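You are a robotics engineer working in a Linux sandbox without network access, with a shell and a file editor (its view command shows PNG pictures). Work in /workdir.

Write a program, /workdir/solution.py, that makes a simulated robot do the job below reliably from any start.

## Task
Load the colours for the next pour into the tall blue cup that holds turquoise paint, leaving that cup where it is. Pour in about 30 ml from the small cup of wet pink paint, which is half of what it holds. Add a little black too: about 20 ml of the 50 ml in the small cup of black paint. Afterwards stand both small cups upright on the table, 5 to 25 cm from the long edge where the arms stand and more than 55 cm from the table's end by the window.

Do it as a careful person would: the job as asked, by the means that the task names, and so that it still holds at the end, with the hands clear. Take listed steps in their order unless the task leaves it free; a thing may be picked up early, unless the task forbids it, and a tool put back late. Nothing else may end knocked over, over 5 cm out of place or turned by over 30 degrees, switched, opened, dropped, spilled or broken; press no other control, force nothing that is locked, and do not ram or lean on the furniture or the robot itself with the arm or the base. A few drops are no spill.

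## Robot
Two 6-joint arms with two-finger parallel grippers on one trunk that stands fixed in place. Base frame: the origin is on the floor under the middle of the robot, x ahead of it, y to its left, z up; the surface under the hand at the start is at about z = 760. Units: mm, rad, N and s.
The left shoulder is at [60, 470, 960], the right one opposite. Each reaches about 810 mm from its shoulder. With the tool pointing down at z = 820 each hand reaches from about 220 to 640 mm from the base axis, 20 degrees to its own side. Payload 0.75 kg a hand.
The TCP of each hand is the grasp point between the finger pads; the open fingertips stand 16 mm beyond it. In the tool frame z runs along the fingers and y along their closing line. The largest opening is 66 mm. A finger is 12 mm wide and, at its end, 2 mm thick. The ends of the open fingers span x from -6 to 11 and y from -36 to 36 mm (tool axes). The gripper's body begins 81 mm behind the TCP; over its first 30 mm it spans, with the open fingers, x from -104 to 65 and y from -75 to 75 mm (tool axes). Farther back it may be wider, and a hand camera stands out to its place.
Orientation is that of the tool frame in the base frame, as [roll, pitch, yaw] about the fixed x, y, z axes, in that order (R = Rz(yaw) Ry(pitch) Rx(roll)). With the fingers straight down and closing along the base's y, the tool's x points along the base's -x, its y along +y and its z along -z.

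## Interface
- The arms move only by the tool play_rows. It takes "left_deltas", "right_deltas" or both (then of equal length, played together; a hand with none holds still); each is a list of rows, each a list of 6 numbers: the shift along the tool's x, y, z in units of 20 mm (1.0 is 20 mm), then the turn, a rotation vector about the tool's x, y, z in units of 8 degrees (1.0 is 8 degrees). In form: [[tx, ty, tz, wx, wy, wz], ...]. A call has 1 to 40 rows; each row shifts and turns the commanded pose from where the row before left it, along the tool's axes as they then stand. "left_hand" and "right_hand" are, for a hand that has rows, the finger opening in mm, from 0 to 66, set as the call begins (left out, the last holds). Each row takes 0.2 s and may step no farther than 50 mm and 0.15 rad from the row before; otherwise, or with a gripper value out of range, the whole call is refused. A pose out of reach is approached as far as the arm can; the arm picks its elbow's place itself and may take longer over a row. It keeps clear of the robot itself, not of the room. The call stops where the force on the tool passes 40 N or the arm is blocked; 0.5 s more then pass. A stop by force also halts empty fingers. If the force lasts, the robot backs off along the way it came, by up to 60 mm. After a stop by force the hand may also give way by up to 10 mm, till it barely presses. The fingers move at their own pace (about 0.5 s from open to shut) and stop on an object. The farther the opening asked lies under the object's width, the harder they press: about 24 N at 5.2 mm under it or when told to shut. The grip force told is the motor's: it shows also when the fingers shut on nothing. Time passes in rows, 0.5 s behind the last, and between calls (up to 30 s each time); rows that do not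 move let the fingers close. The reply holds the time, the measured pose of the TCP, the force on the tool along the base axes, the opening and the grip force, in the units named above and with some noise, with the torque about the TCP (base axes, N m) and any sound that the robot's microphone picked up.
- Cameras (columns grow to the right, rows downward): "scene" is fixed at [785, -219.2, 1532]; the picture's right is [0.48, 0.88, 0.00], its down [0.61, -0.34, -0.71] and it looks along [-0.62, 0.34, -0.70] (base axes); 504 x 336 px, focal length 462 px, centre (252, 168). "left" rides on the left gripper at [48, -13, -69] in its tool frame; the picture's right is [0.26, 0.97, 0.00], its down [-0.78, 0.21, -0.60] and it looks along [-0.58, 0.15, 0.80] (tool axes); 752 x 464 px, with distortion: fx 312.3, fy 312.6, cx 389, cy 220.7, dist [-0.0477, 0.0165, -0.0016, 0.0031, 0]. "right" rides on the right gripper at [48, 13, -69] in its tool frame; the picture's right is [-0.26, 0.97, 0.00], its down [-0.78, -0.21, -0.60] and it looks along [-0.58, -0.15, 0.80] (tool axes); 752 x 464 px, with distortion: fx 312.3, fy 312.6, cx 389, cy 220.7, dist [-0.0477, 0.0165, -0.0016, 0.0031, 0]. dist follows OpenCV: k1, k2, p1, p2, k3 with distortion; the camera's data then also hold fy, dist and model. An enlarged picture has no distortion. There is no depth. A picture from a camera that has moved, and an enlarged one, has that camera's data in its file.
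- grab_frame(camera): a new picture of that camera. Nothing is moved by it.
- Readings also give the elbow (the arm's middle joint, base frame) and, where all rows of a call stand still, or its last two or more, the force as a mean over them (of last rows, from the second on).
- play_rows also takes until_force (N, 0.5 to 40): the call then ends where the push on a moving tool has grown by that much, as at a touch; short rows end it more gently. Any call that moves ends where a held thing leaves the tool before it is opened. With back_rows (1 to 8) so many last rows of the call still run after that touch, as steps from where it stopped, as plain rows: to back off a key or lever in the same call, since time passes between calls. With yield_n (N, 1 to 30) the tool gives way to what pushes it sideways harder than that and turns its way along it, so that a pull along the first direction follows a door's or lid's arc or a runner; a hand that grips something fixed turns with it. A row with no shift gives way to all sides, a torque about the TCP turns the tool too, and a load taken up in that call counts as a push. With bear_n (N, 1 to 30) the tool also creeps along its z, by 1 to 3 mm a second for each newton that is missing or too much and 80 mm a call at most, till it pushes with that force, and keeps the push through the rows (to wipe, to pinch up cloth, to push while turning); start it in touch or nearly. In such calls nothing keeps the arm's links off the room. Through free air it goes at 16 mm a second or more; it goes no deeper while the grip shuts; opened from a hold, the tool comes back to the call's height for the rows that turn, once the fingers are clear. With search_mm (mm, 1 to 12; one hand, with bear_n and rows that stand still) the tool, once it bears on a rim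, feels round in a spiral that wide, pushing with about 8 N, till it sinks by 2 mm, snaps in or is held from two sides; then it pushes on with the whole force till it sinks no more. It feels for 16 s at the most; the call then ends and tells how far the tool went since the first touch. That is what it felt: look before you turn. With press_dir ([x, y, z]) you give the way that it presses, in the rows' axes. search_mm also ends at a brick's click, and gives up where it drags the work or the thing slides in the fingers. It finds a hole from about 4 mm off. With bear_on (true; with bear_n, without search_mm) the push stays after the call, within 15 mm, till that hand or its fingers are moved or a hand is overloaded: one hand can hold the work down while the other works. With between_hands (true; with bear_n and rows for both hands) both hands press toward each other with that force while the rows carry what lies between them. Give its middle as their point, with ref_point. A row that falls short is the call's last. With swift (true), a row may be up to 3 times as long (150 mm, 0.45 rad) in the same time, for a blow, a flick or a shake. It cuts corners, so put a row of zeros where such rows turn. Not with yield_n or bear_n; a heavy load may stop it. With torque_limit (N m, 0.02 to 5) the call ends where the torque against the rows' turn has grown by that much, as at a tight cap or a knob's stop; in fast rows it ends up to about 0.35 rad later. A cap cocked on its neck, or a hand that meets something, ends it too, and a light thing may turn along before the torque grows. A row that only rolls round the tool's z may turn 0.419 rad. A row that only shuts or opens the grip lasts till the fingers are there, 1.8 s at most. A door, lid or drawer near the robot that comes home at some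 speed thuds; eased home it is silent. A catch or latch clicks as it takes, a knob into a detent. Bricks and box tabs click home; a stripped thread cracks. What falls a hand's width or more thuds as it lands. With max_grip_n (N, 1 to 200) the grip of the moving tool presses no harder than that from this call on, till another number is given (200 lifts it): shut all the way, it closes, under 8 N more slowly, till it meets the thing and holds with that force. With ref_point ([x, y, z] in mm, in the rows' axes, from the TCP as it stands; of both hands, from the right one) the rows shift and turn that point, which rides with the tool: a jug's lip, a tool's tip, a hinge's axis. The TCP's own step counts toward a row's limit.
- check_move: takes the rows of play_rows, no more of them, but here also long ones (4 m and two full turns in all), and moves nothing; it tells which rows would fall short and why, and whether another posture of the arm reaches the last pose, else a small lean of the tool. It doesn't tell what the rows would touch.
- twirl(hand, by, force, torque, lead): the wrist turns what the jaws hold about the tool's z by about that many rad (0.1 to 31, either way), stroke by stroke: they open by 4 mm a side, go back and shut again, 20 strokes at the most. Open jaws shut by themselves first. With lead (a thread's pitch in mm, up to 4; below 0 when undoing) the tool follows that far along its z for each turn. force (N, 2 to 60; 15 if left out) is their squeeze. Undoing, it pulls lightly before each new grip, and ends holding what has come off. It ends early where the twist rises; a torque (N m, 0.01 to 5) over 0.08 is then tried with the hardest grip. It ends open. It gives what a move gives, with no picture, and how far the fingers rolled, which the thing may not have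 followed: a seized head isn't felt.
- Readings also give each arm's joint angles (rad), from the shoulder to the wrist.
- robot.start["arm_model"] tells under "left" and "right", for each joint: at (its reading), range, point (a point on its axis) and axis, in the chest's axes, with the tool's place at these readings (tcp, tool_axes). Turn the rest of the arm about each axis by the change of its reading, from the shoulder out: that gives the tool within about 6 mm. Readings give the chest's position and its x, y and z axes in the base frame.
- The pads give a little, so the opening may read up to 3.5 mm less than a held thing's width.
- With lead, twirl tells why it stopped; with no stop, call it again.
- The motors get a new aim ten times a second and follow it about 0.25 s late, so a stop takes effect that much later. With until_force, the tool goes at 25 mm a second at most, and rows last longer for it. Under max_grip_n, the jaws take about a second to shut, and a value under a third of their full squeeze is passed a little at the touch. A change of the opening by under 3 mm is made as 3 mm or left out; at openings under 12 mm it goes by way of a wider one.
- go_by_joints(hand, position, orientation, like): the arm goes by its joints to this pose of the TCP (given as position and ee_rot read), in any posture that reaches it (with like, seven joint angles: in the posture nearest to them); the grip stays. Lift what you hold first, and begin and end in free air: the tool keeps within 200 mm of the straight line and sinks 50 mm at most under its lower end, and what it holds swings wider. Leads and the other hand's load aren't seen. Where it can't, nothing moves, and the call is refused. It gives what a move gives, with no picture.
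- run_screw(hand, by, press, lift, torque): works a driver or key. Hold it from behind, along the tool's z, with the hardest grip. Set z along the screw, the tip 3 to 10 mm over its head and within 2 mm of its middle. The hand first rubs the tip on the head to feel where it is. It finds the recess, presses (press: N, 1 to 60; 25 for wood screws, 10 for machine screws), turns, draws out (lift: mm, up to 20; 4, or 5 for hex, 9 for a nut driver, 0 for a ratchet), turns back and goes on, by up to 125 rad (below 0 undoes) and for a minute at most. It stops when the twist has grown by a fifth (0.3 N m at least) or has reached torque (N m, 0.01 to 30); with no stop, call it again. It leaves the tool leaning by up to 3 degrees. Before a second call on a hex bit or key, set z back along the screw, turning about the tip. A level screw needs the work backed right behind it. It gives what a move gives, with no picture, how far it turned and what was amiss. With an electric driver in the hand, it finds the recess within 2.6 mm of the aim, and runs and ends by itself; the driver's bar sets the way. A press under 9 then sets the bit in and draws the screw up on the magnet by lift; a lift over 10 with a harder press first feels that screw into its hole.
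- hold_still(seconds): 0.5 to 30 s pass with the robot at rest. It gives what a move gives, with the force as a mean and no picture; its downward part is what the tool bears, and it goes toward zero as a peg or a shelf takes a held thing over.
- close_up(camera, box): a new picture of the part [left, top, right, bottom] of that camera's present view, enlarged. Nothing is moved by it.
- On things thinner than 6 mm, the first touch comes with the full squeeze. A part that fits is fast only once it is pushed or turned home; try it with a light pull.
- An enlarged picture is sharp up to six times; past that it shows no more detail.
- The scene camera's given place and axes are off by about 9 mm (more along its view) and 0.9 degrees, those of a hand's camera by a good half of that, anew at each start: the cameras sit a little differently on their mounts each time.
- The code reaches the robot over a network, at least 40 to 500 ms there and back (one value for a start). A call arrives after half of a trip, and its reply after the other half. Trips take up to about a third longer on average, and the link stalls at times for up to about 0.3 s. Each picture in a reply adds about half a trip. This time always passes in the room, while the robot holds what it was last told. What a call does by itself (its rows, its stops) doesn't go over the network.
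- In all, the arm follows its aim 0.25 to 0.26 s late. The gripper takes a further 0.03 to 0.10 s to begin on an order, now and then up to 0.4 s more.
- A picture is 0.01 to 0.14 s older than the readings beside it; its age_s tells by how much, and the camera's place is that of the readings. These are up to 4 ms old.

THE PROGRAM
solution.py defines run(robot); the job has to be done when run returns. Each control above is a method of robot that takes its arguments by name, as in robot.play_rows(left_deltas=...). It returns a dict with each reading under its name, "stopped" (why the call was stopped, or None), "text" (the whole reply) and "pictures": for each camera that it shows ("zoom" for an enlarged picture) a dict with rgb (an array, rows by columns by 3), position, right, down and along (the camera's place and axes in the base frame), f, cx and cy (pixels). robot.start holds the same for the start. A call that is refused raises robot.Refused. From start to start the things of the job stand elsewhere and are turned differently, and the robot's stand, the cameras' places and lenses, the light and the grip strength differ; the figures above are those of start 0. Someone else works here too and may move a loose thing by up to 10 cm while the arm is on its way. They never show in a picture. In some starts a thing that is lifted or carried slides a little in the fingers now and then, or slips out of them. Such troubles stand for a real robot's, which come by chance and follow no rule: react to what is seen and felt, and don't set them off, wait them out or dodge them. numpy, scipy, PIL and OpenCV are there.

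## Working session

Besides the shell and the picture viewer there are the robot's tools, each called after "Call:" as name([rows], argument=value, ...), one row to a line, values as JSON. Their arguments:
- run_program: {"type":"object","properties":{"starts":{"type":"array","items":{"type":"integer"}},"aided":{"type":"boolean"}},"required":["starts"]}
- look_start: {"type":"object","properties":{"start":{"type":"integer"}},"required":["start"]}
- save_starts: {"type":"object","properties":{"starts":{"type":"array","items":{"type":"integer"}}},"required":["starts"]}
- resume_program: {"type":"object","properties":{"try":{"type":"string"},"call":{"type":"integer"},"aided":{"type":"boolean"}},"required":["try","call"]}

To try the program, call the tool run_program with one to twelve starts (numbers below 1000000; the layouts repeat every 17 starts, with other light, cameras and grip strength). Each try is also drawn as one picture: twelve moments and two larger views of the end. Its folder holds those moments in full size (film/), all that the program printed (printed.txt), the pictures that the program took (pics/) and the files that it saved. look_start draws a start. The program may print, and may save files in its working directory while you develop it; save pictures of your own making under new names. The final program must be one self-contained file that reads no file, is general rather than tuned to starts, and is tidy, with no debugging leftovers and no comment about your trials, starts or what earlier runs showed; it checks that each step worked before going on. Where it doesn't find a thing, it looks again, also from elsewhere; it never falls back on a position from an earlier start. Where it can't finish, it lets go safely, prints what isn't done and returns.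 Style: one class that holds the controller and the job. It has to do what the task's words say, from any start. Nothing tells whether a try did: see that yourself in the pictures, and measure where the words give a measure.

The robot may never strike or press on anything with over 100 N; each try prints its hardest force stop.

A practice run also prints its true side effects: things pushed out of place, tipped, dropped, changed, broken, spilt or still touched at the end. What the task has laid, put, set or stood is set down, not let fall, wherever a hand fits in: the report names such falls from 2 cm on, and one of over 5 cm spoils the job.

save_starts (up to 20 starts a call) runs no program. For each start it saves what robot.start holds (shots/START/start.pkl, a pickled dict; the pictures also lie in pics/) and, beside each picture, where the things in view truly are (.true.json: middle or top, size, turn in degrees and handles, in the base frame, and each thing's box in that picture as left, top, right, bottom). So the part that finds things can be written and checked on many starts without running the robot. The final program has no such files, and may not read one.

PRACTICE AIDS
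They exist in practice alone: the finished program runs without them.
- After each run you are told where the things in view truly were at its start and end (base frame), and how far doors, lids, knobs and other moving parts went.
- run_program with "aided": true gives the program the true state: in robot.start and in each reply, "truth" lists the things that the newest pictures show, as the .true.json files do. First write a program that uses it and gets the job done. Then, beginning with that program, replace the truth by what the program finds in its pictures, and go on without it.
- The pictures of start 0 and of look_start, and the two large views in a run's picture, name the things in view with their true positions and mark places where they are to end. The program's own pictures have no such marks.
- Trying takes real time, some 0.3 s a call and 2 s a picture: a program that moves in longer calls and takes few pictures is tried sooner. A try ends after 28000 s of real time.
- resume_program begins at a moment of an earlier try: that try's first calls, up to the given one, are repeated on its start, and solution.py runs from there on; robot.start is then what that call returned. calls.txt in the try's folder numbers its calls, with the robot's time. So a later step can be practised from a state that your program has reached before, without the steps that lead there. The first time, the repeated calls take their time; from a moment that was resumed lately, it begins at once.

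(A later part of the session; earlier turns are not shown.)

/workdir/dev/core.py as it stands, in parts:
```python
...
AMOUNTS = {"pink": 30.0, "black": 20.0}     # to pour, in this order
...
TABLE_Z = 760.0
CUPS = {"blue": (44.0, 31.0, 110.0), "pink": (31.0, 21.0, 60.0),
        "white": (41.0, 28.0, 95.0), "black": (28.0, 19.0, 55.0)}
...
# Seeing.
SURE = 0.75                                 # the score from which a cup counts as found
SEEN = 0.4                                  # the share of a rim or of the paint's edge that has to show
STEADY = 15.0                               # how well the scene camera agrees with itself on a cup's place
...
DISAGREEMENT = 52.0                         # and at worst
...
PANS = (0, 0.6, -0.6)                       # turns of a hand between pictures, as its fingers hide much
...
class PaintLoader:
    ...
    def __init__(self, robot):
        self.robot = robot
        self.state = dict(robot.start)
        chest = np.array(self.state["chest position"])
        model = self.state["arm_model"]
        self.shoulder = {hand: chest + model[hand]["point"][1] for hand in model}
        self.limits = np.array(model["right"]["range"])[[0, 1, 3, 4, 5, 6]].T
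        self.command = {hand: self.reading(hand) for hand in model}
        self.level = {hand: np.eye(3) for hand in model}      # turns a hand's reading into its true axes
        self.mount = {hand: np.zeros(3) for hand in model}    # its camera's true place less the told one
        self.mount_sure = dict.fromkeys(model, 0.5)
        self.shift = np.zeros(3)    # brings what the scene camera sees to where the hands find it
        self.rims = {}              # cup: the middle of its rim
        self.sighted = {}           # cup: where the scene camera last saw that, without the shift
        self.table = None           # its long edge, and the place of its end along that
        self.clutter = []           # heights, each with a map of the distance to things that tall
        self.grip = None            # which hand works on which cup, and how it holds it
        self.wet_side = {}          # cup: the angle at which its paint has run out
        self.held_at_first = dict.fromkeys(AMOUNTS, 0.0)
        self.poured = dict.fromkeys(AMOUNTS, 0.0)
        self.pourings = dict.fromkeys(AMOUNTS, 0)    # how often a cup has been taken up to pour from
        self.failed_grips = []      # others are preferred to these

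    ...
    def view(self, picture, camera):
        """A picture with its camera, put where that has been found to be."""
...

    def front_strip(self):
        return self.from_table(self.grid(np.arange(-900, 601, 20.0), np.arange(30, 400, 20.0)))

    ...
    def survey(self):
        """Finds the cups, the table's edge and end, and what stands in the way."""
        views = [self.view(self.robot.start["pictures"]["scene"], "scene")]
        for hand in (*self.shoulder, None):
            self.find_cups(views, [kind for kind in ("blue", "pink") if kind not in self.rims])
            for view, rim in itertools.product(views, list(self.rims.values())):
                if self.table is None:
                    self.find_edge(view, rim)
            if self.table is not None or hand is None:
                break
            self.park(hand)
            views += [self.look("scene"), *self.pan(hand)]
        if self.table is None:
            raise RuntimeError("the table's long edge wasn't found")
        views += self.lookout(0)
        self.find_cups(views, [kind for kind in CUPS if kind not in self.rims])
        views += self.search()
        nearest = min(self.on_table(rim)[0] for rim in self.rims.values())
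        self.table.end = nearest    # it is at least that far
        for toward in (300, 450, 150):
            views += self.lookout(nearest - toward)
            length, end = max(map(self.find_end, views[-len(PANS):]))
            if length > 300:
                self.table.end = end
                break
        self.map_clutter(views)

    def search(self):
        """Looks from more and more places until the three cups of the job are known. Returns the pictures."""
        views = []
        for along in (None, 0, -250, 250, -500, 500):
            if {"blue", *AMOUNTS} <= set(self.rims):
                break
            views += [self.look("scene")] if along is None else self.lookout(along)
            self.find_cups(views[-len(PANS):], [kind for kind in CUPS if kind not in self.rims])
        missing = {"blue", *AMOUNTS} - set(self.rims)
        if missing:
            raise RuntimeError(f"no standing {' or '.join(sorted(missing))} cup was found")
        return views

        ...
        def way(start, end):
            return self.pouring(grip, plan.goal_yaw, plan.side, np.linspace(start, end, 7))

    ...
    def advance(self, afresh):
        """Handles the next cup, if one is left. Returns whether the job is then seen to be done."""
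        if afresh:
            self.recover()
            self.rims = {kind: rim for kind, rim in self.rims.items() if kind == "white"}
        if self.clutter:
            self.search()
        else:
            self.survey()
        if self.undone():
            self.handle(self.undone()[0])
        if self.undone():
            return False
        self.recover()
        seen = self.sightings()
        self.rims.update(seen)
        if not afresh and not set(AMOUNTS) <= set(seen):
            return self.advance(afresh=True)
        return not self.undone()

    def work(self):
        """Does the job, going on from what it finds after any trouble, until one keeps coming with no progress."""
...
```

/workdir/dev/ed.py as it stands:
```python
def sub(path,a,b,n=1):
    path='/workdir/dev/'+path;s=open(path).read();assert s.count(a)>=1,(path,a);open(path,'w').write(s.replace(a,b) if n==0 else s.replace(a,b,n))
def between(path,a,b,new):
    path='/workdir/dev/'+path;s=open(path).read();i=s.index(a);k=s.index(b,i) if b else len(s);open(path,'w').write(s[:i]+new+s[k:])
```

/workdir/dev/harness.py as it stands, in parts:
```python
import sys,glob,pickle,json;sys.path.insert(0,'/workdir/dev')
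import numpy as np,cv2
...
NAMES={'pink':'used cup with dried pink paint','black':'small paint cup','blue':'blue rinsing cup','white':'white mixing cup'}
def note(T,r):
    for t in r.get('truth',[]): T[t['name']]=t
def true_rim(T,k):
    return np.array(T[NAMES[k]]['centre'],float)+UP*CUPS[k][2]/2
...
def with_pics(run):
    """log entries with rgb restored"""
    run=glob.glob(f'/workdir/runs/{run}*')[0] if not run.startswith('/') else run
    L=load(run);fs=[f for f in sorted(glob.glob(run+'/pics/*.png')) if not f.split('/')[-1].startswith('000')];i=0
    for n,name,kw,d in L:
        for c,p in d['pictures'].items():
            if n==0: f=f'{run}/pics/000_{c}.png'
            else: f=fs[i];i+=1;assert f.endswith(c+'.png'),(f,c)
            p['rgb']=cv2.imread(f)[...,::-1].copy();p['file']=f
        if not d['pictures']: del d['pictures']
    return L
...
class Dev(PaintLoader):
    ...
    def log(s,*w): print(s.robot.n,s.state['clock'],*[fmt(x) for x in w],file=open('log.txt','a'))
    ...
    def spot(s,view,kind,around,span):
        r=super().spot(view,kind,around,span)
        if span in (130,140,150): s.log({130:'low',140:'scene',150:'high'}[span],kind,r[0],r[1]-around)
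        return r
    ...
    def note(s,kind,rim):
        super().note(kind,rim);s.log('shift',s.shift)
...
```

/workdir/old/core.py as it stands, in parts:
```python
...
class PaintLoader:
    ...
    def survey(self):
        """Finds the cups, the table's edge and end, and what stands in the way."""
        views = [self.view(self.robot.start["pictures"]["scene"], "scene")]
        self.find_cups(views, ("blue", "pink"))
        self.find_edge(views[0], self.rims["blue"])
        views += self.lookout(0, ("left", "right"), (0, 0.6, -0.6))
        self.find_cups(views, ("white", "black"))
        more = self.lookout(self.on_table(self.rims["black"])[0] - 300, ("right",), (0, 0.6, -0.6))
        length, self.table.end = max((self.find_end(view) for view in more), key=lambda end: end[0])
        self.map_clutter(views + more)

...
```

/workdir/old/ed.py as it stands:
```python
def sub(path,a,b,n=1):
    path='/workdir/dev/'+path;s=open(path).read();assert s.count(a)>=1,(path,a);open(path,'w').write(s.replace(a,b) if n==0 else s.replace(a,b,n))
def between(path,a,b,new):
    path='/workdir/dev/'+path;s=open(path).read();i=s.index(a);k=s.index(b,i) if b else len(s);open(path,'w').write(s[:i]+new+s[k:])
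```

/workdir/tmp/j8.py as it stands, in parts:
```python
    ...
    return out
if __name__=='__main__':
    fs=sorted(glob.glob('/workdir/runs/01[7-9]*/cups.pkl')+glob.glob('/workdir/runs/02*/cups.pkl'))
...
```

```bash
cd /workdir; cat > tmp/k1.py <<'EOF'
import sys,os;sys.path.insert(0,'/workdir/dev')
from harness import *
from multiprocessing import Pool
class Replay:
    Refused=KeyError
    def __init__(s,L): s.L=L;s.n=0;s.start=dict(L[0][3])
    def __getattr__(s,name):
        def call(**kw):
            s.n+=1;assert s.L[s.n][1]==name,(s.n,name,s.L[s.n][1]);r=dict(s.L[s.n][3]);r.setdefault('pictures',{});return r
        return call
class J(PaintLoader):
    def find_cups(s,views,kinds):
        for kind in kinds:
            around=np.array([450.,0,TABLE_Z+CUPS[kind][2]])
            r=[s.spot(v,kind,around,850) for v in views]
            s.out.append((kind,[(a,np.linalg.norm(b-true_rim(s.T,kind)) if NAMES[kind] in s.T else -1) for a,b in r]))
            sure,rim=max(r,key=lambda x:x[0],default=(0,0))
            if sure>SURE-.1*(kind=='white'): s.rims[kind]=rim
def one(run):
    try:
        L=with_pics(run);j=J(Replay(L));j.out=[];j.T={}
        for e in L[:16][::-1]: note(j.T,e[3])
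        j.survey()
    except Exception as e: return run,repr(e),None
    # false black matches in later scene pictures
    fp=[];T={}
    rims=dict(j.rims)
    for n,name,kw,d in L:
        note(T,d)
        if n and 'scene' in d.get('pictures',{}):
            v=j.view(d['pictures']['scene'],'scene')
            j.rims={k:true_rim(T,k) for k in ('blue','pink','black') if NAMES[k] in T}
            if 'white' in rims: j.rims['white']=rims['white']
            j.rims['x']=j.rims.pop('black');CUPS['x']=(45.,19.,55.)
            a,b=j.spot(v,'black',np.array([450.,0,815]),850);fp.append(a)
            if len(fp)>3: break
    return run,j.out,fp
if __name__=='__main__':
    runs=[os.path.dirname(f) for f in sorted(glob.glob('/workdir/runs/01[5-9]*/log.pkl')+glob.glob('/workdir/runs/02*/log.pkl'))]
    for run,o,fp in Pool(2).imap(one,runs):
        if fp is None: print(run[-11:],o[:80]);continue
        print(run.split('/')[-1].ljust(12),' | '.join(k+' '+' '.join('%.2f%s'%(a,'' if 0<=e<70 else '?' if e<0 else 'X') for a,e in r) for k,r in o if k!='white'),'| FP %.2f'%max(fp,default=0),flush=True)
EOF
time python tmp/k1.py
```

```text
015_start0   blue 0.94 | pink 0.94 | black 0.98 0.60X 0.47X 0.99 | FP 0.54
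015_start35  blue 0.93 | pink 0.93 | black 1.00 0.61X 0.98 1.00 | FP 0.73
015_start36 KeyError('x')
015_start37 KeyError('x')
015_start38 KeyError('x')
015_start39 KeyError('x')
015_start40 KeyError('x')
015_start41 KeyError('x')
015_start42 KeyError('x')
015_start43 KeyError('x')
015_start44 KeyError('x')
015_start45 KeyError('x')
/016_start0 KeyError('x')
016_start46 KeyError('x')
016_start47 KeyError('x')
016_start48 KeyError('x')
016_start49 KeyError('x')
016_start50 KeyError('x')
/017_start1 KeyError('x')
017_start10 KeyError('x')
017_start13 KeyError('x')
017_start16 KeyError('x')
/017_start5 KeyError('x')
/017_start8 KeyError('x')
018_start12 KeyError('x')
018_start15 KeyError('x')
018_start16 KeyError('x')
/018_start2 KeyError('x')
/018_start5 KeyError('x')
/018_start6 KeyError('x')
/018_start7 KeyError('x')
/018_start9 KeyError('x')
/019_start0 KeyError('x')
019_start15 KeyError('x')
/019_start5 KeyError('x')
/019_start6 KeyError('x')
/019_start7 KeyError('x')
/019_start9 KeyError('x')
021_start51 KeyError('x')
021_start52 KeyError('x')
021_start56 KeyError('x')
021_start58 KeyError('x')
022_start15 KeyError('x')
022_start52 KeyError('x')
022_start56 KeyError('x')
/022_start7 KeyError('x')
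024_start58 KeyError('x')
024_start63 KeyError('x')
025_start51 KeyError('x')
025_start60 KeyError('x')
025_start63 KeyError('x')
025_start64 KeyError('x')
real	4m8.720s
user	7m39.867s
sys	0m24.872s
```

```bash
cd /workdir; sed -i "s|^def one(run):|def one(run):\n    CUPS.pop('x',None)|" tmp/k1.py; time timeout 570 python tmp/k1.py
```

```text
015_start0   blue 0.94 | pink 0.94 | black 0.98 0.60X 0.47X 0.99 | FP 0.54
015_start35  blue 0.93 | pink 0.93 | black 1.00 0.61X 0.98 1.00 | FP 0.73
015_start36  blue 0.83 | pink 0.92 | black 0.82 1.04 1.04 1.03 | FP 0.66
015_start37  blue 0.85 | pink 0.92 | black 0.94 0.92 0.52X 1.01 | FP 0.58
015_start38  blue 0.93 | pink 0.93 | black 0.98 0.96 0.44X 0.65X | FP 0.63
015_start39  blue 0.93 | pink 0.92 | black 0.86 0.65 1.03 1.03 | FP 0.62
015_start40  blue 0.92 | pink 0.95 | black 0.97 0.99 0.72 0.97 | FP 0.63
015_start41  blue 0.94 | pink 0.95 | black 0.79 0.91 0.65 0.98 | FP 0.72
015_start42  blue 0.98 | pink 0.93 | black 0.96 0.60X 1.03 1.01 | FP 0.63
015_start43  blue 0.94 | pink 0.95 | black 0.85 0.65X 0.68 1.02 | FP 0.62
015_start44  blue 0.94 | pink 0.89 | black 0.96 0.56X 1.02 0.99 | FP 0.65
015_start45  blue 0.90 | pink 0.90 | black 0.91 0.63X 0.67 1.02 | FP 0.71
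016_start0   blue 0.94 | pink 0.94 | black 0.98 0.58X 0.48X 1.02 | FP 0.56
016_start46  blue 0.96 | pink 0.95 | black 0.85 0.65X 0.48X 1.01 | FP 0.58
016_start47  blue 0.92 | pink 0.94 | black 0.90 1.00 0.63 1.02 | FP 0.80
016_start48  blue 0.93 | pink 0.93 | black 0.98 1.01 0.98 1.01 | FP 0.56
016_start49  blue 0.95 | pink 0.94 | black 0.95 0.66X 1.04 1.03 | FP 0.75
016_start50  blue 0.87 | pink 0.76 | black 0.93 1.00 0.47X 0.61X | FP 0.61
017_start1   blue 0.95 | pink 0.95 | black 0.99 0.95 0.48X 1.00 | FP 0.70
017_start10  blue 0.92 | pink 0.94 | black 0.97 0.65X 0.85 0.99 | FP 0.78
017_start13  blue 0.94 | pink 0.95 | black 0.98 0.61X 1.01 1.02 | FP 0.61
017_start16  blue 0.94 | pink 0.93 | black 0.86 1.02 0.49X 0.93 | FP 0.73
017_start5   blue 0.86 | pink 0.93 | black 0.73 0.95 1.06 1.04 | FP 0.70
017_start8   blue 0.96 | pink 0.94 | black 0.97 0.58X 1.03 1.01 | FP 0.66
018_start12  blue 0.86 | pink 0.94 | black 0.90 0.69X 0.44X 0.76X | FP 0.56
018_start15  blue 0.96 | pink 0.89 | black 0.95 0.61X 0.92 1.03 | FP 0.65
018_start16  blue 0.94 | pink 0.93 | black 0.86 1.01 0.50X 0.92 | FP 0.74
018_start2   blue 0.84 | pink 0.93 | black 0.71X 1.06 1.06 1.03 | FP 0.72
018_start5   blue 0.86 | pink 0.93 | black 0.73 0.96 1.04 1.04 | FP 0.70
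018_start6   blue 0.86 | pink 0.92 | black 0.95 1.02 1.04 1.02 | FP 0.62
018_start7   blue 0.94 | pink 0.94 | black 0.88 0.89 0.74 0.97 | FP 0.65
018_start9   blue 0.94 | pink 0.91 | black 0.91 0.69X 0.76 1.02 | FP 0.56
019_start0   blue 0.94 | pink 0.94 | black 0.98 0.58X 0.48X 1.01 | FP 0.54
019_start15  blue 0.96 | pink 0.89 | black 0.95 0.60X 0.93 1.02 | FP 0.65
019_start5   blue 0.86 | pink 0.93 | black 0.73 0.95 1.05 1.04 | FP 0.68
019_start6   blue 0.86 | pink 0.92 | black 0.95 1.02 1.04 1.02 | FP 0.62
019_start7   blue 0.94 | pink 0.94 | black 0.88 0.90 0.73 0.96 | FP 0.61
019_start9   blue 0.94 | pink 0.91 | black 0.91 0.67X 0.77 1.03 | FP 0.57
021_start51  blue 0.93 | pink 0.93 | black 0.95 0.62X 0.59 1.02 | FP 0.58
021_start52  blue 0.94 | pink 0.93 | black 0.99 0.57X 1.02 0.99 | FP 0.49
021_start56  blue 0.98 | pink 0.95 | black 0.87 0.56X 1.02 1.01 | FP 0.62
021_start58  blue 0.94 | pink 0.92 | black 0.88 0.96 0.52X 0.73 | FP 0.59
022_start15  blue 0.96 | pink 0.89 | black 0.95 0.59X 0.94 1.03 | FP 0.62
022_start52  blue 0.94 | pink 0.93 | black 0.99 0.56X 1.02 0.99 | FP 0.49
022_start56  blue 0.98 | pink 0.95 | black 0.87 0.56X 1.02 1.02 | FP 0.62
022_start7   blue 0.94 | pink 0.94 | black 0.88 0.90 0.75 0.98 | FP 0.65
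024_start58  blue 0.94 | pink 0.92 | black 0.88 0.95 0.53X 0.62 | FP 0.64
024_start63  blue 0.91 | pink 0.95 | black 0.86 0.75 0.46X 1.00 | FP 0.50
025_start51  blue 0.93 | pink 0.93 | black 0.95 0.63X 0.60 1.02 | FP 0.59
025_start60  blue 0.92 | pink 0.95 | black 0.83 0.66X 0.69 1.03 | FP 0.62
025_start63  blue 0.91 | pink 0.95 | black 0.86 0.73 0.46X 1.00 | FP 0.51
025_start64  blue 0.94 | pink 0.92 | black 0.99 0.62X 1.00 1.03 | FP 0.79
real	5m5.777s
user	9m32.382s
sys	0m24.535s
```

```bash
cd /workdir; cat > tmp/e3.py <<'EOF'
import sys;sys.path.insert(0,'/workdir/dev')
from ed import sub,between
f='core.py'
sub(f,'''SURE = 0.75                                 # the score from which a cup counts as found
''','''SURE = 0.75                                 # the score from which a cup counts as found,
CERTAIN = 0.85                              # and from which no better likeness is looked for
''')
sub(f,'''        self.sighted = {} ''','''        self.clearest = {}          # cup: the score of the picture that it was found in
        self.sighted = {} ''')
between(f,"    def find_cups(","    def front_strip(",'''    def doubtful(self, kind):
        """Whether a cup is still worth looking for; the white one is only in the way."""
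        return kind not in self.rims or (kind != "white" and self.clearest[kind] < CERTAIN)

    def find_cups(self, views, kinds):
        """Notes those of the cups that some picture shows more clearly than they have been seen before."""
        for kind in filter(self.doubtful, kinds):
            around = np.array([450.0, 0.0, TABLE_Z + CUPS[kind][2]])
            sure, rim = max((self.spot(view, kind, around, 850) for view in views), key=lambda s: s[0], default=(0, 0))
            if sure > (self.clearest[kind] if kind in self.rims else SURE - 0.1 * (kind == "white")):
                self.clearest[kind] = sure
                if kind not in self.rims or np.linalg.norm(rim - self.rims[kind]) > DISAGREEMENT:
                    self.rims[kind] = rim

''')
sub(f,'''self.find_cups(views, [kind for kind in ("blue", "pink") if kind not in self.rims])''','''self.find_cups(views, ("blue", "pink"))''')
sub(f,'''self.find_cups(views, [kind for kind in CUPS if kind not in self.rims])''','''self.find_cups(views, CUPS)''')
sub(f,'''self.find_cups(views[-len(PANS):], [kind for kind in CUPS if kind not in self.rims])''','''self.find_cups(views[-len(PANS):], CUPS)''')
sub(f,'''            if {"blue", *AMOUNTS} <= set(self.rims):
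                break
''','''            if not any(map(self.doubtful, ("blue", *AMOUNTS))):
                break
''')
sub(f,"until the three cups of the job are known. Returns","until the three cups of the job are certain. Returns")
sub(f,'''        if self.clutter:
            self.search()
        else:
            self.survey()
''','''        if not self.clutter:
            self.survey()
        elif afresh:
            self.search()
''')
EOF
python tmp/e3.py; awk 'length>120' dev/core.py; sed -n '/    def survey/,/    def sightings/p' dev/core.py; sed -n '/    def advance/,$p' dev/core.py
```

```text
    def survey(self):
        """Finds the cups, the table's edge and end, and what stands in the way."""
        views = [self.view(self.robot.start["pictures"]["scene"], "scene")]
        for hand in (*self.shoulder, None):
            self.find_cups(views, ("blue", "pink"))
            for view, rim in itertools.product(views, list(self.rims.values())):
                if self.table is None:
                    self.find_edge(view, rim)
            if self.table is not None or hand is None:
                break
            self.park(hand)
            views += [self.look("scene"), *self.pan(hand)]
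        if self.table is None:
            raise RuntimeError("the table's long edge wasn't found")
        views += self.lookout(0)
        self.find_cups(views, CUPS)
        views += self.search()
        nearest = min(self.on_table(rim)[0] for rim in self.rims.values())
        self.table.end = nearest    # it is at least that far
        for toward in (300, 450, 150):
            views += self.lookout(nearest - toward)
            length, end = max(map(self.find_end, views[-len(PANS):]))
            if length > 300:
                self.table.end = end
                break
        self.map_clutter(views)

    def search(self):
        """Looks from more and more places until the three cups of the job are certain. Returns the pictures."""
        views = []
        for along in (None, 0, -250, 250, -500, 500):
            if not any(map(self.doubtful, ("blue", *AMOUNTS))):
                break
            views += [self.look("scene")] if along is None else self.lookout(along)
            self.find_cups(views[-len(PANS):], CUPS)
        missing = {"blue", *AMOUNTS} - set(self.rims)
        if missing:
            raise RuntimeError(f"no standing {' or '.join(sorted(missing))} cup was found")
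        return views

    def sightings(self):
    def advance(self, afresh):
        """Handles the next cup, if one is left. Returns whether the job is then seen to be done."""
        if afresh:
            self.recover()
            self.rims = {kind: rim for kind, rim in self.rims.items() if kind == "white"}
        if not self.clutter:
            self.survey()
        elif afresh:
            self.search()
        if self.undone():
            self.handle(self.undone()[0])
        if self.undone():
            return False
        self.recover()
        seen = self.sightings()
        self.rims.update(seen)
        if not afresh and not set(AMOUNTS) <= set(seen):
            return self.advance(afresh=True)
        return not self.undone()

    def work(self):
        """Does the job, going on from what it finds after any trouble, until one keeps coming with no progress."""
        troubles, afresh = [], False
        for _ in range(ATTEMPTS):
            try:
                if self.advance(afresh):
                    break
                afresh = False
            except (RuntimeError, ValueError) as trouble:
                print(f"Trouble: {trouble}.")
                troubles.append((str(trouble), round(sum(self.poured.values()) / 5)))
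                afresh = True
                if troubles.count(troubles[-1]) == 3:
                    break
        self.let_go()
        self.report()

    def let_go(self):
        for _ in range(3):
            try:
                return self.recover()
            except RuntimeError as trouble:
                print(f"Trouble in letting go: {trouble}.")
        print("Not done: the hands aren't clear.")

    def report(self):
        for kind, amount in AMOUNTS.items():
            print(f"Poured {self.poured[kind]:.0f} ml of {kind} paint.")
            if abs(self.lacking(kind)) > 0.2 * amount:
                print(f"Not done: it should be about {amount:.0f} ml.")
            if not self.in_place(kind):
                print(f"Not done: the {kind} cup isn't seen standing where it is wanted.")


def run(robot):
    PaintLoader(robot).work()
```

```bash
cd /workdir; cat > solution.py <<'EOF'
import sys;sys.path.insert(0,'/workdir/dev')
import harness,core,numpy as np
class D(harness.Dev):
    def find_cups(s,views,kinds):
        super().find_cups(views,kinds);s.log('found',{k:(round(float(s.clearest[k]),2),s.rims[k].round().tolist()) for k in s.rims})
    def measure(s,g):
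        r=super().measure(g)
        if g.kind=='pink' and s.poured['pink']>5 and s.pourings['pink']==1: g.first_place=g.place+[0,0,12]
        return r
def run(robot): D(robot).work()
EOF
```

```text
(no output)
```

Call:
run_program(starts=[64,47], aided=true)

```text
start 64: the program ran to its end; ended at 307 s after 149 calls; force stops 0; side effects: none; picture: runs/026_start64/film.png
truly, at the start (base frame, mm): used cup with dried pink paint middle [439.0, 157.0, 790.0], turned -42.0 degrees; blue rinsing cup middle [481.0, 31.0, 815.0], turned -19.0 degrees; table front edge top [355.0, 450.0, 760.0], turned -90.0 degrees; small paint cup middle [403.0, -89.0, 788.0], turned 140.0 degrees; black paint bottle nozzle cap middle [693.0, 150.0, 978.0], turned -105.0 degrees; white mixing cup middle [600.0, -10.0, 808.0], turned -90.0 degrees; black paint bottle middle [693.0, 150.0, 864.0], turned -105.0 degrees; wooden stir stick middle [580.0, -120.0, 761.0], turned -8.0 degrees
truly, at the end (base frame, mm): used cup with dried pink paint middle [441.0, 157.0, 790.0], turned -48.0 degrees; blue rinsing cup middle [481.0, 31.0, 815.0], turned -19.0 degrees; table front edge top [355.0, 450.0, 760.0], turned -90.0 degrees; small paint cup middle [426.0, 291.0, 788.0], turned -169.0 degrees; microfibre cloth middle [351.0, -481.0, 762.0], its own corners [[195.0, -312.0, 740.0], [195.0, -635.0, 737.0], [506.0, -643.0, 763.0], [508.0, -320.0, 765.0]], 100% lying open; sponge middle [564.0, -369.0, 776.0]
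The pink cup holds 44 of its 59 ml.
The pink cup holds 32 of its 59 ml.
Setting the pink cup back, as it has slid in the fingers.
The black cup holds 35 of its 47 ml.
The black cup holds 27 of its 47 ml.
Poured 28 ml of pink paint.
Poured 20 ml of black paint.

start 47: the program ran to its end; ended at 591 s after 231 calls; force stops 0; side effects: none; picture: runs/026_start47/film.png
truly, at the start (base frame, mm): used cup with dried pink paint middle [439.0, 157.0, 790.0], turned -42.0 degrees; blue rinsing cup middle [481.0, 31.0, 815.0], turned -19.0 degrees; table front edge top [355.0, 450.0, 760.0], turned -90.0 degrees; small paint cup middle [403.0, -89.0, 788.0], turned 140.0 degrees; black paint bottle nozzle cap middle [693.0, 150.0, 978.0], turned -105.0 degrees; white mixing cup middle [600.0, -10.0, 808.0], turned -90.0 degrees; wooden stir stick middle [580.0, -120.0, 761.0], turned -8.0 degrees
truly, at the end (base frame, mm): used cup with dried pink paint middle [414.0, 165.0, 790.0], turned -37.0 degrees; blue rinsing cup middle [481.0, 31.0, 815.0], turned -19.0 degrees; small paint cup middle [411.0, -62.0, 788.0], turned 172.0 degrees; microfibre cloth middle [351.0, -481.0, 762.0], its own corners [[195.0, -312.0, 740.0], [195.0, -635.0, 737.0], [506.0, -643.0, 763.0], [508.0, -320.0, 765.0]], 100% lying open; sponge middle [564.0, -369.0, 776.0]; kitchen scale tare button middle [564.0, -595.0, 779.0], slid to -0.0 (shut 0.0, open 2.0)
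truly, parts that move: kitchen scale tare button slides from 0 (shut) to 2 (open) mm: -0 at the start, -0 to -0 on the way, -0 at the end
The pink cup holds 45 of its 59 ml.
The pink cup holds 37 of its 59 ml.
Setting the pink cup back, as it has slid in the fingers.
The pink cup holds 39 of its 59 ml.
The pink cup holds 35 of its 59 ml.
The pink cup holds 33 of its 59 ml.
The pink cup holds 29 of its 59 ml.
The black cup holds 39 of its 48 ml.
The black cup holds 24 of its 48 ml.
Poured 30 ml of pink paint.
Poured 24 ml of black paint.
```

```bash
cd /workdir; cp dev/core.py solution.py; grep -E "found|final" runs/026_start64/log.txt | cut -c1-250; tail -12 runs/026_start64/log.txt | cut -c1-150; echo; grep -E "held|tilt|plan|level|final" runs/026_start47/log.txt | cut -c1-130
```

```text
0 0.0 found {'blue': (0.94, [487.0, 51.0, 870.0]), 'pink': (0.92, [447.0, 177.0, 820.0])}
7 9.4 found {'blue': (0.94, [487.0, 51.0, 870.0]), 'pink': (0.92, [447.0, 177.0, 820.0]), 'black': (1.02, [406.0, -71.0, 815.0])}
141 290.0 found {'blue': (0.92, [484.0, 34.0, 870.0]), 'pink': (0.85, [450.0, 160.0, 820.0]), 'black': (0.78, [708.0, -527.0, 815.0])}
147 299.1 found {'blue': (0.92, [484.0, 34.0, 870.0]), 'pink': (0.92, [450.0, 160.0, 820.0]), 'black': (0.97, [436.0, 299.0, 815.0]), 'white': (0.66, [606.0, -10.0, 855.0])}
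149 306.4 final [849.6 228.8] [989.5 215.7]
134 277.9 standing ml 25.4 sure 0.84 moved [ 0.05  0.07 -0.29] lean 2.1
134 277.9 standing ml 25.5 sure 0.83 moved [-0.15  0.14 -0.3 ] lean 2.3
134 277.9 level [ 4.9 -0.5 -0.1] mount [-0.4 -3.3  1.5] 0.96 err [-5.1  5.1  0.6]
140 290.0 scene blue 0.92 [-1.7  4.6  0. ]
140 290.0 scene pink 0.83 [6.1 1.7 0. ]
140 290.0 scene black 0.41 [  24. -104.    0.]
141 290.0 found {'blue': (0.92, [484.0, 34.0, 870.0]), 'pink': (0.85, [450.0, 160.0, 820.0]), 'black': (0.78, [708.0, -527.0, 815.0])}
147 299.1 found {'blue': (0.92, [484.0, 34.0, 870.0]), 'pink': (0.92, [450.0, 160.0, 820.0]), 'black': (0.97, [436.0, 299.0, 815.0]), 'white': (0.66, 
149 306.4 scene blue 0.93 [-1.71 -1.71  0.  ]
149 306.4 scene pink 0.86 [-0.5 -0.5  0. ]
149 306.4 scene black 0.46 [ 132. -112.    0.]
149 306.4 final [849.6 228.8] [989.5 215.7]

15 25.1 plan pink True left 1 1.00 [ 0. 10. 30.]
23 38.2 level [ 0.84 -0.66  0.  ] mount [-0.8 11.3 -3.6] 0.83 err [-4.9  1.4 -1.3]
31 52.0 held ml 59.0 sure 0.93 moved [ 0.2 -2.3 -1.7] lean 0.1
37 61.1 held ml 59.0 sure 0.94 moved [ 0.52  0.03 -0.05] lean 0.5
42 71.4 tilt - read 52.3 true 51 off blue [ 3.1 -3.9  6.8]
45 86.1 held ml 43.2 sure 0.74 moved [2.6 0.3 1.8] lean 2.0
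47 95.8 held ml 49.0 sure 0.79 moved [-0.18 -0.15 -0.39] lean 0.4
49 107.4 held ml 44.2 sure 0.72 moved [-0.15  0.22  0.26] lean 1.5
51 121.0 held ml 44.6 sure 0.82 moved [ 0.24  0.01 -0.12] lean 1.4
57 132.0 tilt - read 55.9 true 54 off blue [ 6.3 -2.9  6.6]
60 146.9 held ml 33.7 sure 0.72 moved [0.24 0.08 0.43] lean 2.0
62 156.5 held ml 38.3 sure 0.78 moved [-0.35 -0.17 -0.38] lean 0.9
64 168.1 held ml 36.8 sure 0.93 moved [-0.23  0.32  0.21] lean 1.1
66 181.6 held ml 36.9 sure 0.93 moved [ 0.35 -0.32  0.05] lean 1.0
70 189.0 held ml 37.1 sure 0.94 moved [-0.9   0.65 -1.5 ] lean 1.4
77 200.9 level [ 1.94 -0.   -0.01] mount [-0.8 11.3 -3.6] 0.83 err [-5.1  2.2 -0.7]
82 211.4 plan pink True left 1 0.99 [ 0. 10. 30.]
89 218.9 level [1.36 0.04 0.  ] mount [-0.8 11.3 -3.6] 0.83 err [-5.3  1.9 -1.4]
97 233.6 held ml 37.1 sure 0.95 moved [ 0.2 -3.4 -0.3] lean 0.5
103 242.8 held ml 36.9 sure 0.95 moved [ 0.07 -0.7  -0.1 ] lean 0.6
108 253.4 tilt - read 52.2 true 49 off blue [ 5.5 -5.6  7.9]
111 268.1 held ml 39.3 sure 0.84 moved [1.4  1.24 1.54] lean 0.5
113 277.8 held ml 39.4 sure 0.97 moved [-0.07 -0.03  0.17] lean 0.7
119 288.9 tilt - read 57.0 true 54 off blue [ 8.6 -4.1  7.5]
122 303.8 held ml 33.0 sure 0.69 moved [ 0.07  0.15 -0.18] lean 1.4
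124 313.3 held ml 37.9 sure 0.84 moved [ 0.1  -0.11  0.04] lean 1.4
126 324.9 held ml 35.3 sure 0.90 moved [ 0.08 -0.04  0.07] lean 1.0
128 338.4 held ml 35.2 sure 0.90 moved [-0.21 -0.19  0.04] lean 1.1
134 349.9 tilt - read 60.1 true 57 off blue [ 8.1 -3.1  8.2]
137 365.2 held ml 33.1 sure 0.86 moved [ 0.09  0.48 -0.07] lean 0.9
139 374.8 held ml 33.2 sure 0.98 moved [ 0.04 -0.21 -0.11] lean 0.9
145 386.2 tilt - read 62.5 true 60 off blue [ 9.2 -3.5  8.8]
148 401.3 held ml 29.2 sure 0.88 moved [-0.19 -0.36  0.36] lean 0.9
150 411.0 held ml 29.2 sure 0.99 moved [ 0.16  0.01 -0.33] lean 1.0
154 418.3 held ml 29.3 sure 0.98 moved [0.23 0.08 0.11] lean 0.8
161 429.9 level [ 1.63 -1.65  0.02] mount [-0.8 11.3 -3.6] 0.83 err [-4.5  2.5 -1.9]
166 439.9 plan black True right 1 0.82 [-25.  10. -45.]
174 451.4 level [-1.2  2.3  0. ] mount [ 5.6  7.6 -6.7] 0.93 err [1.5 0.6 3.6]
177 454.7 level [-2.   3.8  0. ] mount [ 5.6  7.6 -6.7] 0.93 err [-0.2 -0.3  4. ]
185 469.7 held ml 47.3 sure 0.96 moved [ 0.78  1.96 -1.14] lean 1.0
191 479.9 held ml 47.9 sure 0.97 moved [0.77 0.74 0.22] lean 0.7
196 490.1 tilt - read 48.5 true 46 off blue [ 4.   3.8 -4.6]
199 504.6 held ml 39.1 sure 0.77 moved [-0.58 -0.57 -0.36] lean 1.1
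201 513.9 held ml 39.1 sure 0.77 moved [-0.19  0.02  0.15] lean 1.2
207 524.5 tilt - read 56.1 true 57 off blue [ 2.8  4.4 -6.8]
210 539.4 held ml 23.3 sure 0.80 moved [1.11 0.28 1.78] lean 2.8
212 548.8 held ml 23.9 sure 0.80 moved [-0.03  0.4  -0.37] lean 3.2
214 560.0 held ml 24.1 sure 0.80 moved [ 0.6  -0.41 -0.05] lean 3.9
218 566.0 held ml 24.1 sure 0.80 moved [-0.29  0.08 -0.29] lean 3.8
225 577.9 level [-2.4  1.2 -0.1] mount [ 5.7  7.3 -5.9] 0.94 err [-0.   1.   2.6]
231 590.2 final [838.3 196.5] [607.3 194.1]
```

```bash
cd /workdir; cmp dev/core.py solution.py; cp dev/core.py old/core_027.py; python -c "
import random;random.seed(5)
print([random.randrange(100,58000)*17+k for k in range(17)])"; cat > tmp/chk.py <<'EOF'
import numpy as np
def place(xy,marker,yaw=-90):
    a=np.radians(yaw+90);n=np.array([np.cos(a),np.sin(a)]);t=np.array([-n[1],n[0]])
    d=np.array(xy)-marker;return round(d@n+135),round(d@t+1150)
EOF
```

```text
[695674, 286281, 828123, 401135, 887625, 770938, 939239, 826020, 728135, 592221, 34010, 937952, 520467, 866214, 279171, 724742, 59482]
```

Call:
run_program(starts=[695674,286281,828123,401135,887625,770938,939239,826020,728135])

```text
start 695674: the program ran to its end; ended at 284 s after 137 calls; force stops 0; side effects: none; picture: runs/027_start695674/film.png
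truly, at the start (base frame, mm): used cup with dried pink paint middle [337.0, 358.0, 790.0], turned -115.0 degrees; blue rinsing cup middle [447.0, 109.0, 815.0], turned 21.0 degrees; table front edge top [405.0, 500.0, 760.0], turned -90.0 degrees; small paint cup middle [337.0, -91.0, 788.0], turned -13.0 degrees; black paint bottle nozzle cap middle [627.0, 200.0, 978.0], turned -105.0 degrees; black paint bottle middle [627.0, 200.0, 864.0], turned -105.0 degrees
truly, at the end (base frame, mm): used cup with dried pink paint middle [392.0, 354.0, 790.0], turned -136.0 degrees; blue rinsing cup middle [447.0, 109.0, 815.0], turned 21.0 degrees; table front edge top [405.0, 500.0, 760.0], turned -90.0 degrees; small paint cup middle [366.0, 471.0, 788.0], turned 1.0 degrees; microfibre cloth middle [401.0, -431.0, 762.0], its own corners [[245.0, -262.0, 740.0], [246.0, -585.0, 737.0], [556.0, -593.0, 763.0], [558.0, -270.0, 765.0]], 100% lying open
The pink cup holds 45 of its 59 ml.
The pink cup holds 30 of its 59 ml.
The black cup holds 35 of its 48 ml.
The black cup holds 28 of its 48 ml.
Poured 29 ml of pink paint.
Poured 20 ml of black paint.

start 286281: the program ran to its end; ended at 370 s after 144 calls; force stops 0; side effects: none; picture: runs/027_start286281/film.png
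truly, at the start (base frame, mm): used cup with dried pink paint middle [377.0, 145.0, 790.0], turned 150.0 degrees; blue rinsing cup middle [505.0, 43.0, 815.0], turned -48.0 degrees; table front edge top [405.0, 400.0, 760.0], turned -90.0 degrees; small paint cup middle [399.0, -89.0, 788.0], turned 147.0 degrees; black paint bottle nozzle cap middle [674.0, 100.0, 978.0], turned -105.0 degrees
truly, at the end (base frame, mm): used cup with dried pink paint middle [427.0, 171.0, 790.0], turned 107.0 degrees; blue rinsing cup middle [505.0, 43.0, 815.0], turned -48.0 degrees; small paint cup middle [393.0, -60.0, 788.0], turned 149.0 degrees; microfibre cloth middle [401.0, -531.0, 762.0], its own corners [[245.0, -362.0, 740.0], [245.0, -685.0, 737.0], [556.0, -693.0, 763.0], [558.0, -370.0, 765.0]], 100% lying open
The pink cup holds 43 of its 60 ml.
The pink cup holds 34 of its 60 ml.
The pink cup holds 29 of its 60 ml.
The black cup holds 37 of its 49 ml.
The black cup holds 29 of its 49 ml.
Poured 31 ml of pink paint.
Poured 20 ml of black paint.

start 828123: the program ran to its end; ended at 276 s after 130 calls; force stops 0; side effects: none; picture: runs/027_start828123/film.png
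truly, at the start (base frame, mm): used cup with dried pink paint middle [643.0, -363.0, 790.0], turned -55.0 degrees; blue rinsing cup middle [484.0, -600.0, 815.0], turned -153.0 degrees; table front edge top [781.0, -286.0, 760.0], turned -135.0 degrees; small paint cup middle [373.0, -559.0, 788.0], turned 155.0 degrees
truly, at the end (base frame, mm): used cup with dried pink paint middle [633.0, -382.0, 790.0], turned -59.0 degrees; blue rinsing cup middle [484.0, -600.0, 815.0], turned -153.0 degrees; table front edge top [781.0, -286.0, 760.0], turned -135.0 degrees; small paint cup middle [532.0, -485.0, 788.0], turned 148.0 degrees
The pink cup holds 42 of its 60 ml.
The pink cup holds 26 of its 60 ml.
The black cup holds 36 of its 48 ml.
The black cup holds 30 of its 48 ml.
Poured 33 ml of pink paint.
Poured 18 ml of black paint.

start 401135: the program ran to its end; ended at 356 s after 143 calls; force stops 0; side effects: none; picture: runs/027_start401135/film.png
truly, at the start (base frame, mm): used cup with dried pink paint middle [480.0, 265.0, 790.0], turned 0.0 degrees; blue rinsing cup middle [444.0, 142.0, 815.0], turned -54.0 degrees; table front edge top [405.0, 500.0, 760.0], turned -90.0 degrees; small paint cup middle [312.0, -60.0, 788.0], turned 130.0 degrees; black paint bottle nozzle cap middle [609.0, 200.0, 978.0], turned -105.0 degrees; black paint bottle middle [609.0, 200.0, 864.0], turned -105.0 degrees
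truly, at the end (base frame, mm): used cup with dried pink paint middle [473.0, 306.0, 790.0], turned -4.0 degrees; blue rinsing cup middle [444.0, 142.0, 815.0], turned -54.0 degrees; table front edge top [405.0, 500.0, 760.0], turned -90.0 degrees; small paint cup middle [374.0, 404.0, 788.0], turned 126.0 degrees; microfibre cloth middle [401.0, -431.0, 762.0], its own corners [[245.0, -262.0, 740.0], [246.0, -585.0, 737.0], [556.0, -593.0, 763.0], [558.0, -270.0, 765.0]], 100% lying open; black paint bottle nozzle cap middle [609.0, 200.0, 978.0], turned -105.0 degrees
The pink cup holds 47 of its 59 ml.
The pink cup holds 32 of its 59 ml.
The pink cup holds 28 of its 59 ml.
The black cup holds 40 of its 49 ml.
The black cup holds 29 of its 49 ml.
Poured 32 ml of pink paint.
Poured 19 ml of black paint.

start 887625: the program ran to its end; ended at 351 s after 148 calls; force stops 0; side effects: none; picture: runs/027_start887625/film.png
truly, at the start (base frame, mm): used cup with dried pink paint middle [381.0, 348.0, 790.0], turned 18.0 degrees; blue rinsing cup middle [353.0, 210.0, 815.0], turned -86.0 degrees; table front edge top [355.0, 550.0, 760.0], turned -90.0 degrees; small paint cup middle [308.0, -79.0, 788.0], turned -151.0 degrees; microfibre cloth middle [351.0, -381.0, 762.0], its own corners [[195.0, -212.0, 740.0], [196.0, -535.0, 737.0], [506.0, -543.0, 763.0], [508.0, -220.0, 765.0]], 100% lying open; kitchen scale tare button middle [564.0, -495.0, 779.0], slid to -0.0 (shut 0.0, open 2.0); black paint bottle nozzle cap middle [551.0, 250.0, 978.0], turned -105.0 degrees; kitchen scale middle [650.0, -440.0, 769.0], turned -90.0 degrees; sponge middle [564.0, -268.0, 776.0]; black paint bottle middle [551.0, 250.0, 864.0],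 turned -105.0 degrees
truly, at the end (base frame, mm): used cup with dried pink paint middle [398.0, 348.0, 790.0], turned 24.0 degrees; blue rinsing cup middle [353.0, 210.0, 815.0], turned -86.0 degrees; table front edge top [355.0, 550.0, 760.0], turned -90.0 degrees; small paint cup middle [324.0, 449.0, 788.0], turned -131.0 degrees; microfibre cloth middle [351.0, -381.0, 762.0], its own corners [[195.0, -212.0, 740.0], [196.0, -535.0, 737.0], [506.0, -543.0, 763.0], [508.0, -220.0, 765.0]], 100% lying open; black paint bottle nozzle cap middle [551.0, 250.0, 978.0], turned -105.0 degrees; black paint bottle middle [551.0, 250.0, 864.0], turned -105.0 degrees; kitchen scale tare button middle [564.0, -495.0, 779.0], slid to -0.0 (shut 0.0, open 2.0)
truly, parts that move: kitchen scale tare button slides from 0 (shut) to 2 (open) mm: -0 at the start, -0 to -0 on the way, -0 at the end
The pink cup holds 48 of its 59 ml.
The pink cup holds 31 of its 59 ml.
The black cup holds 37 of its 48 ml.
The black cup holds 29 of its 48 ml.
Poured 28 ml of pink paint.
Poured 19 ml of black paint.

start 770938: the program ran to its end; ended at 282 s after 135 calls; force stops 0; side effects: none; picture: runs/027_start770938/film.png
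truly, at the start (base frame, mm): used cup with dried pink paint middle [418.0, 341.0, 790.0], turned 66.0 degrees; blue rinsing cup middle [514.0, 98.0, 815.0], turned 29.0 degrees; table front edge top [405.0, 500.0, 760.0], turned -90.0 degrees; small paint cup middle [331.0, 18.0, 788.0], turned -178.0 degrees; black paint bottle nozzle cap middle [643.0, 200.0, 978.0], turned -105.0 degrees; black paint bottle middle [643.0, 200.0, 864.0], turned -105.0 degrees
truly, at the end (base frame, mm): used cup with dried pink paint middle [415.0, 342.0, 790.0], turned 70.0 degrees; blue rinsing cup middle [514.0, 98.0, 815.0], turned 29.0 degrees; table front edge top [405.0, 500.0, 760.0], turned -90.0 degrees; small paint cup middle [377.0, 93.0, 788.0], turned -172.0 degrees; microfibre cloth middle [401.0, -431.0, 762.0], its own corners [[245.0, -262.0, 740.0], [245.0, -585.0, 737.0], [556.0, -593.0, 763.0], [558.0, -270.0, 765.0]], 100% lying open
The pink cup holds 41 of its 59 ml.
The pink cup holds 30 of its 59 ml.
The black cup holds 37 of its 47 ml.
The black cup holds 27 of its 47 ml.
Poured 29 ml of pink paint.
Poured 20 ml of black paint.

start 939239: the program ran to its end; ended at 418 s after 175 calls; force stops 0; side effects: none; picture: runs/027_start939239/film.png
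truly, at the start (base frame, mm): used cup with dried pink paint middle [473.0, 148.0, 790.0], turned -67.0 degrees; blue rinsing cup middle [532.0, -52.0, 815.0], turned -164.0 degrees; table front edge top [455.0, 350.0, 760.0], turned -90.0 degrees; small paint cup middle [500.0, -189.0, 788.0], turned -162.0 degrees
truly, at the end (base frame, mm): used cup with dried pink paint middle [435.0, 43.0, 790.0], turned -72.0 degrees; blue rinsing cup middle [532.0, -52.0, 815.0], turned -164.0 degrees; small paint cup middle [421.0, -140.0, 788.0], turned -172.0 degrees; microfibre cloth middle [451.0, -581.0, 762.0], its own corners [[295.0, -412.0, 740.0], [295.0, -735.0, 737.0], [606.0, -743.0, 763.0], [608.0, -420.0, 765.0]], 100% lying open
The pink cup holds 47 of its 59 ml.
The pink cup holds 29 of its 59 ml.
The black cup holds 38 of its 49 ml.
The black cup holds 30 of its 49 ml.
Poured 30 ml of pink paint.
Poured 19 ml of black paint.

start 826020: the program ran to its end; ended at 371 s after 154 calls; force stops 0; side effects: none; picture: runs/027_start826020/film.png
truly, at the start (base frame, mm): used cup with dried pink paint middle [425.0, 310.0, 790.0], turned -137.0 degrees; blue rinsing cup middle [500.0, 118.0, 815.0], turned -133.0 degrees; table front edge top [405.0, 500.0, 760.0], turned -90.0 degrees; small paint cup middle [301.0, -34.0, 788.0], turned 169.0 degrees; black paint bottle nozzle cap middle [700.0, 280.0, 978.0], turned -105.0 degrees
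truly, at the end (base frame, mm): used cup with dried pink paint middle [408.0, 305.0, 790.0], turned -149.0 degrees; blue rinsing cup middle [500.0, 118.0, 815.0], turned -133.0 degrees; table front edge top [405.0, 500.0, 760.0], turned -90.0 degrees; small paint cup middle [356.0, 427.0, 788.0], turned -155.0 degrees; microfibre cloth middle [401.0, -431.0, 762.0], its own corners [[245.0, -262.0, 740.0], [246.0, -585.0, 737.0], [556.0, -593.0, 763.0], [558.0, -270.0, 765.0]], 100% lying open
The pink cup holds 42 of its 58 ml.
The pink cup holds 31 of its 58 ml.
The pink cup holds 29 of its 58 ml.
The black cup holds 37 of its 48 ml.
The black cup holds 30 of its 48 ml.
The black cup holds 27 of its 48 ml.
Poured 30 ml of pink paint.
Poured 20 ml of black paint.

start 728135: the program ran to its end; ended at 349 s after 146 calls; force stops 0; side effects: none; picture: runs/027_start728135/film.png
truly, at the start (base frame, mm): used cup with dried pink paint middle [384.0, 176.0, 790.0], turned 46.0 degrees; blue rinsing cup middle [527.0, 77.0, 815.0], turned -64.0 degrees; table front edge top [405.0, 500.0, 760.0], turned -90.0 degrees; small paint cup middle [436.0, -44.0, 788.0], turned 169.0 degrees
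truly, at the end (base frame, mm): used cup with dried pink paint middle [412.0, 171.0, 790.0], turned 16.0 degrees; blue rinsing cup middle [527.0, 77.0, 815.0], turned -64.0 degrees; table front edge top [405.0, 500.0, 760.0], turned -90.0 degrees; small paint cup middle [409.0, 27.0, 788.0], turned -160.0 degrees; microfibre cloth middle [401.0, -431.0, 762.0], its own corners [[245.0, -262.0, 740.0], [245.0, -585.0, 737.0], [556.0, -593.0, 763.0], [558.0, -270.0, 765.0]], 100% lying open
The pink cup holds 46 of its 59 ml.
The pink cup holds 30 of its 59 ml.
The black cup holds 38 of its 48 ml.
The black cup holds 29 of its 48 ml.
Poured 29 ml of pink paint.
Poured 18 ml of black paint.
```

```bash
cd /workdir; cmp dev/core.py solution.py && cmp solution.py old/core_027.py && echo same; ls runs | grep -E "^02[7-9]"; python - <<'EOF'
import sys;sys.path.insert(0,'tmp')
from chk import place
for s,m,y,p,b in [(695674,(405,500),-90,(392,354),(366,471)),(286281,(405,400),-90,(427,171),(393,-60)),(828123,(781,-286),-135,(633,-382),(532,-485)),(401135,(405,500),-90,(473,306),(374,404)),(887625,(355,550),-90,(398,348),(324,449)),(770938,(405,500),-90,(415,342),(377,93)),(939239,(455,350),-90,(435,43),(421,-140)),(826020,(405,500),-90,(408,305),(356,427)),(728135,(405,500),-90,(412,171),(409,27))]:
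    print(s,place(p,m,y),place(b,m,y))
EOF
```

```text
same
027_start286281
027_start401135
027_start695674
027_start728135
027_start770938
027_start826020
027_start828123
027_start887625
027_start939239
695674 (122, 1004) (96, 1121)
286281 (157, 921) (123, 690)
828123 (98, 977) (100, 833)
401135 (203, 956) (104, 1054)
887625 (178, 948) (104, 1049)
770938 (145, 992) (107, 743)
939239 (115, 843) (101, 660)
826020 (138, 955) (86, 1077)
728135 (142, 821) (139, 677)
```

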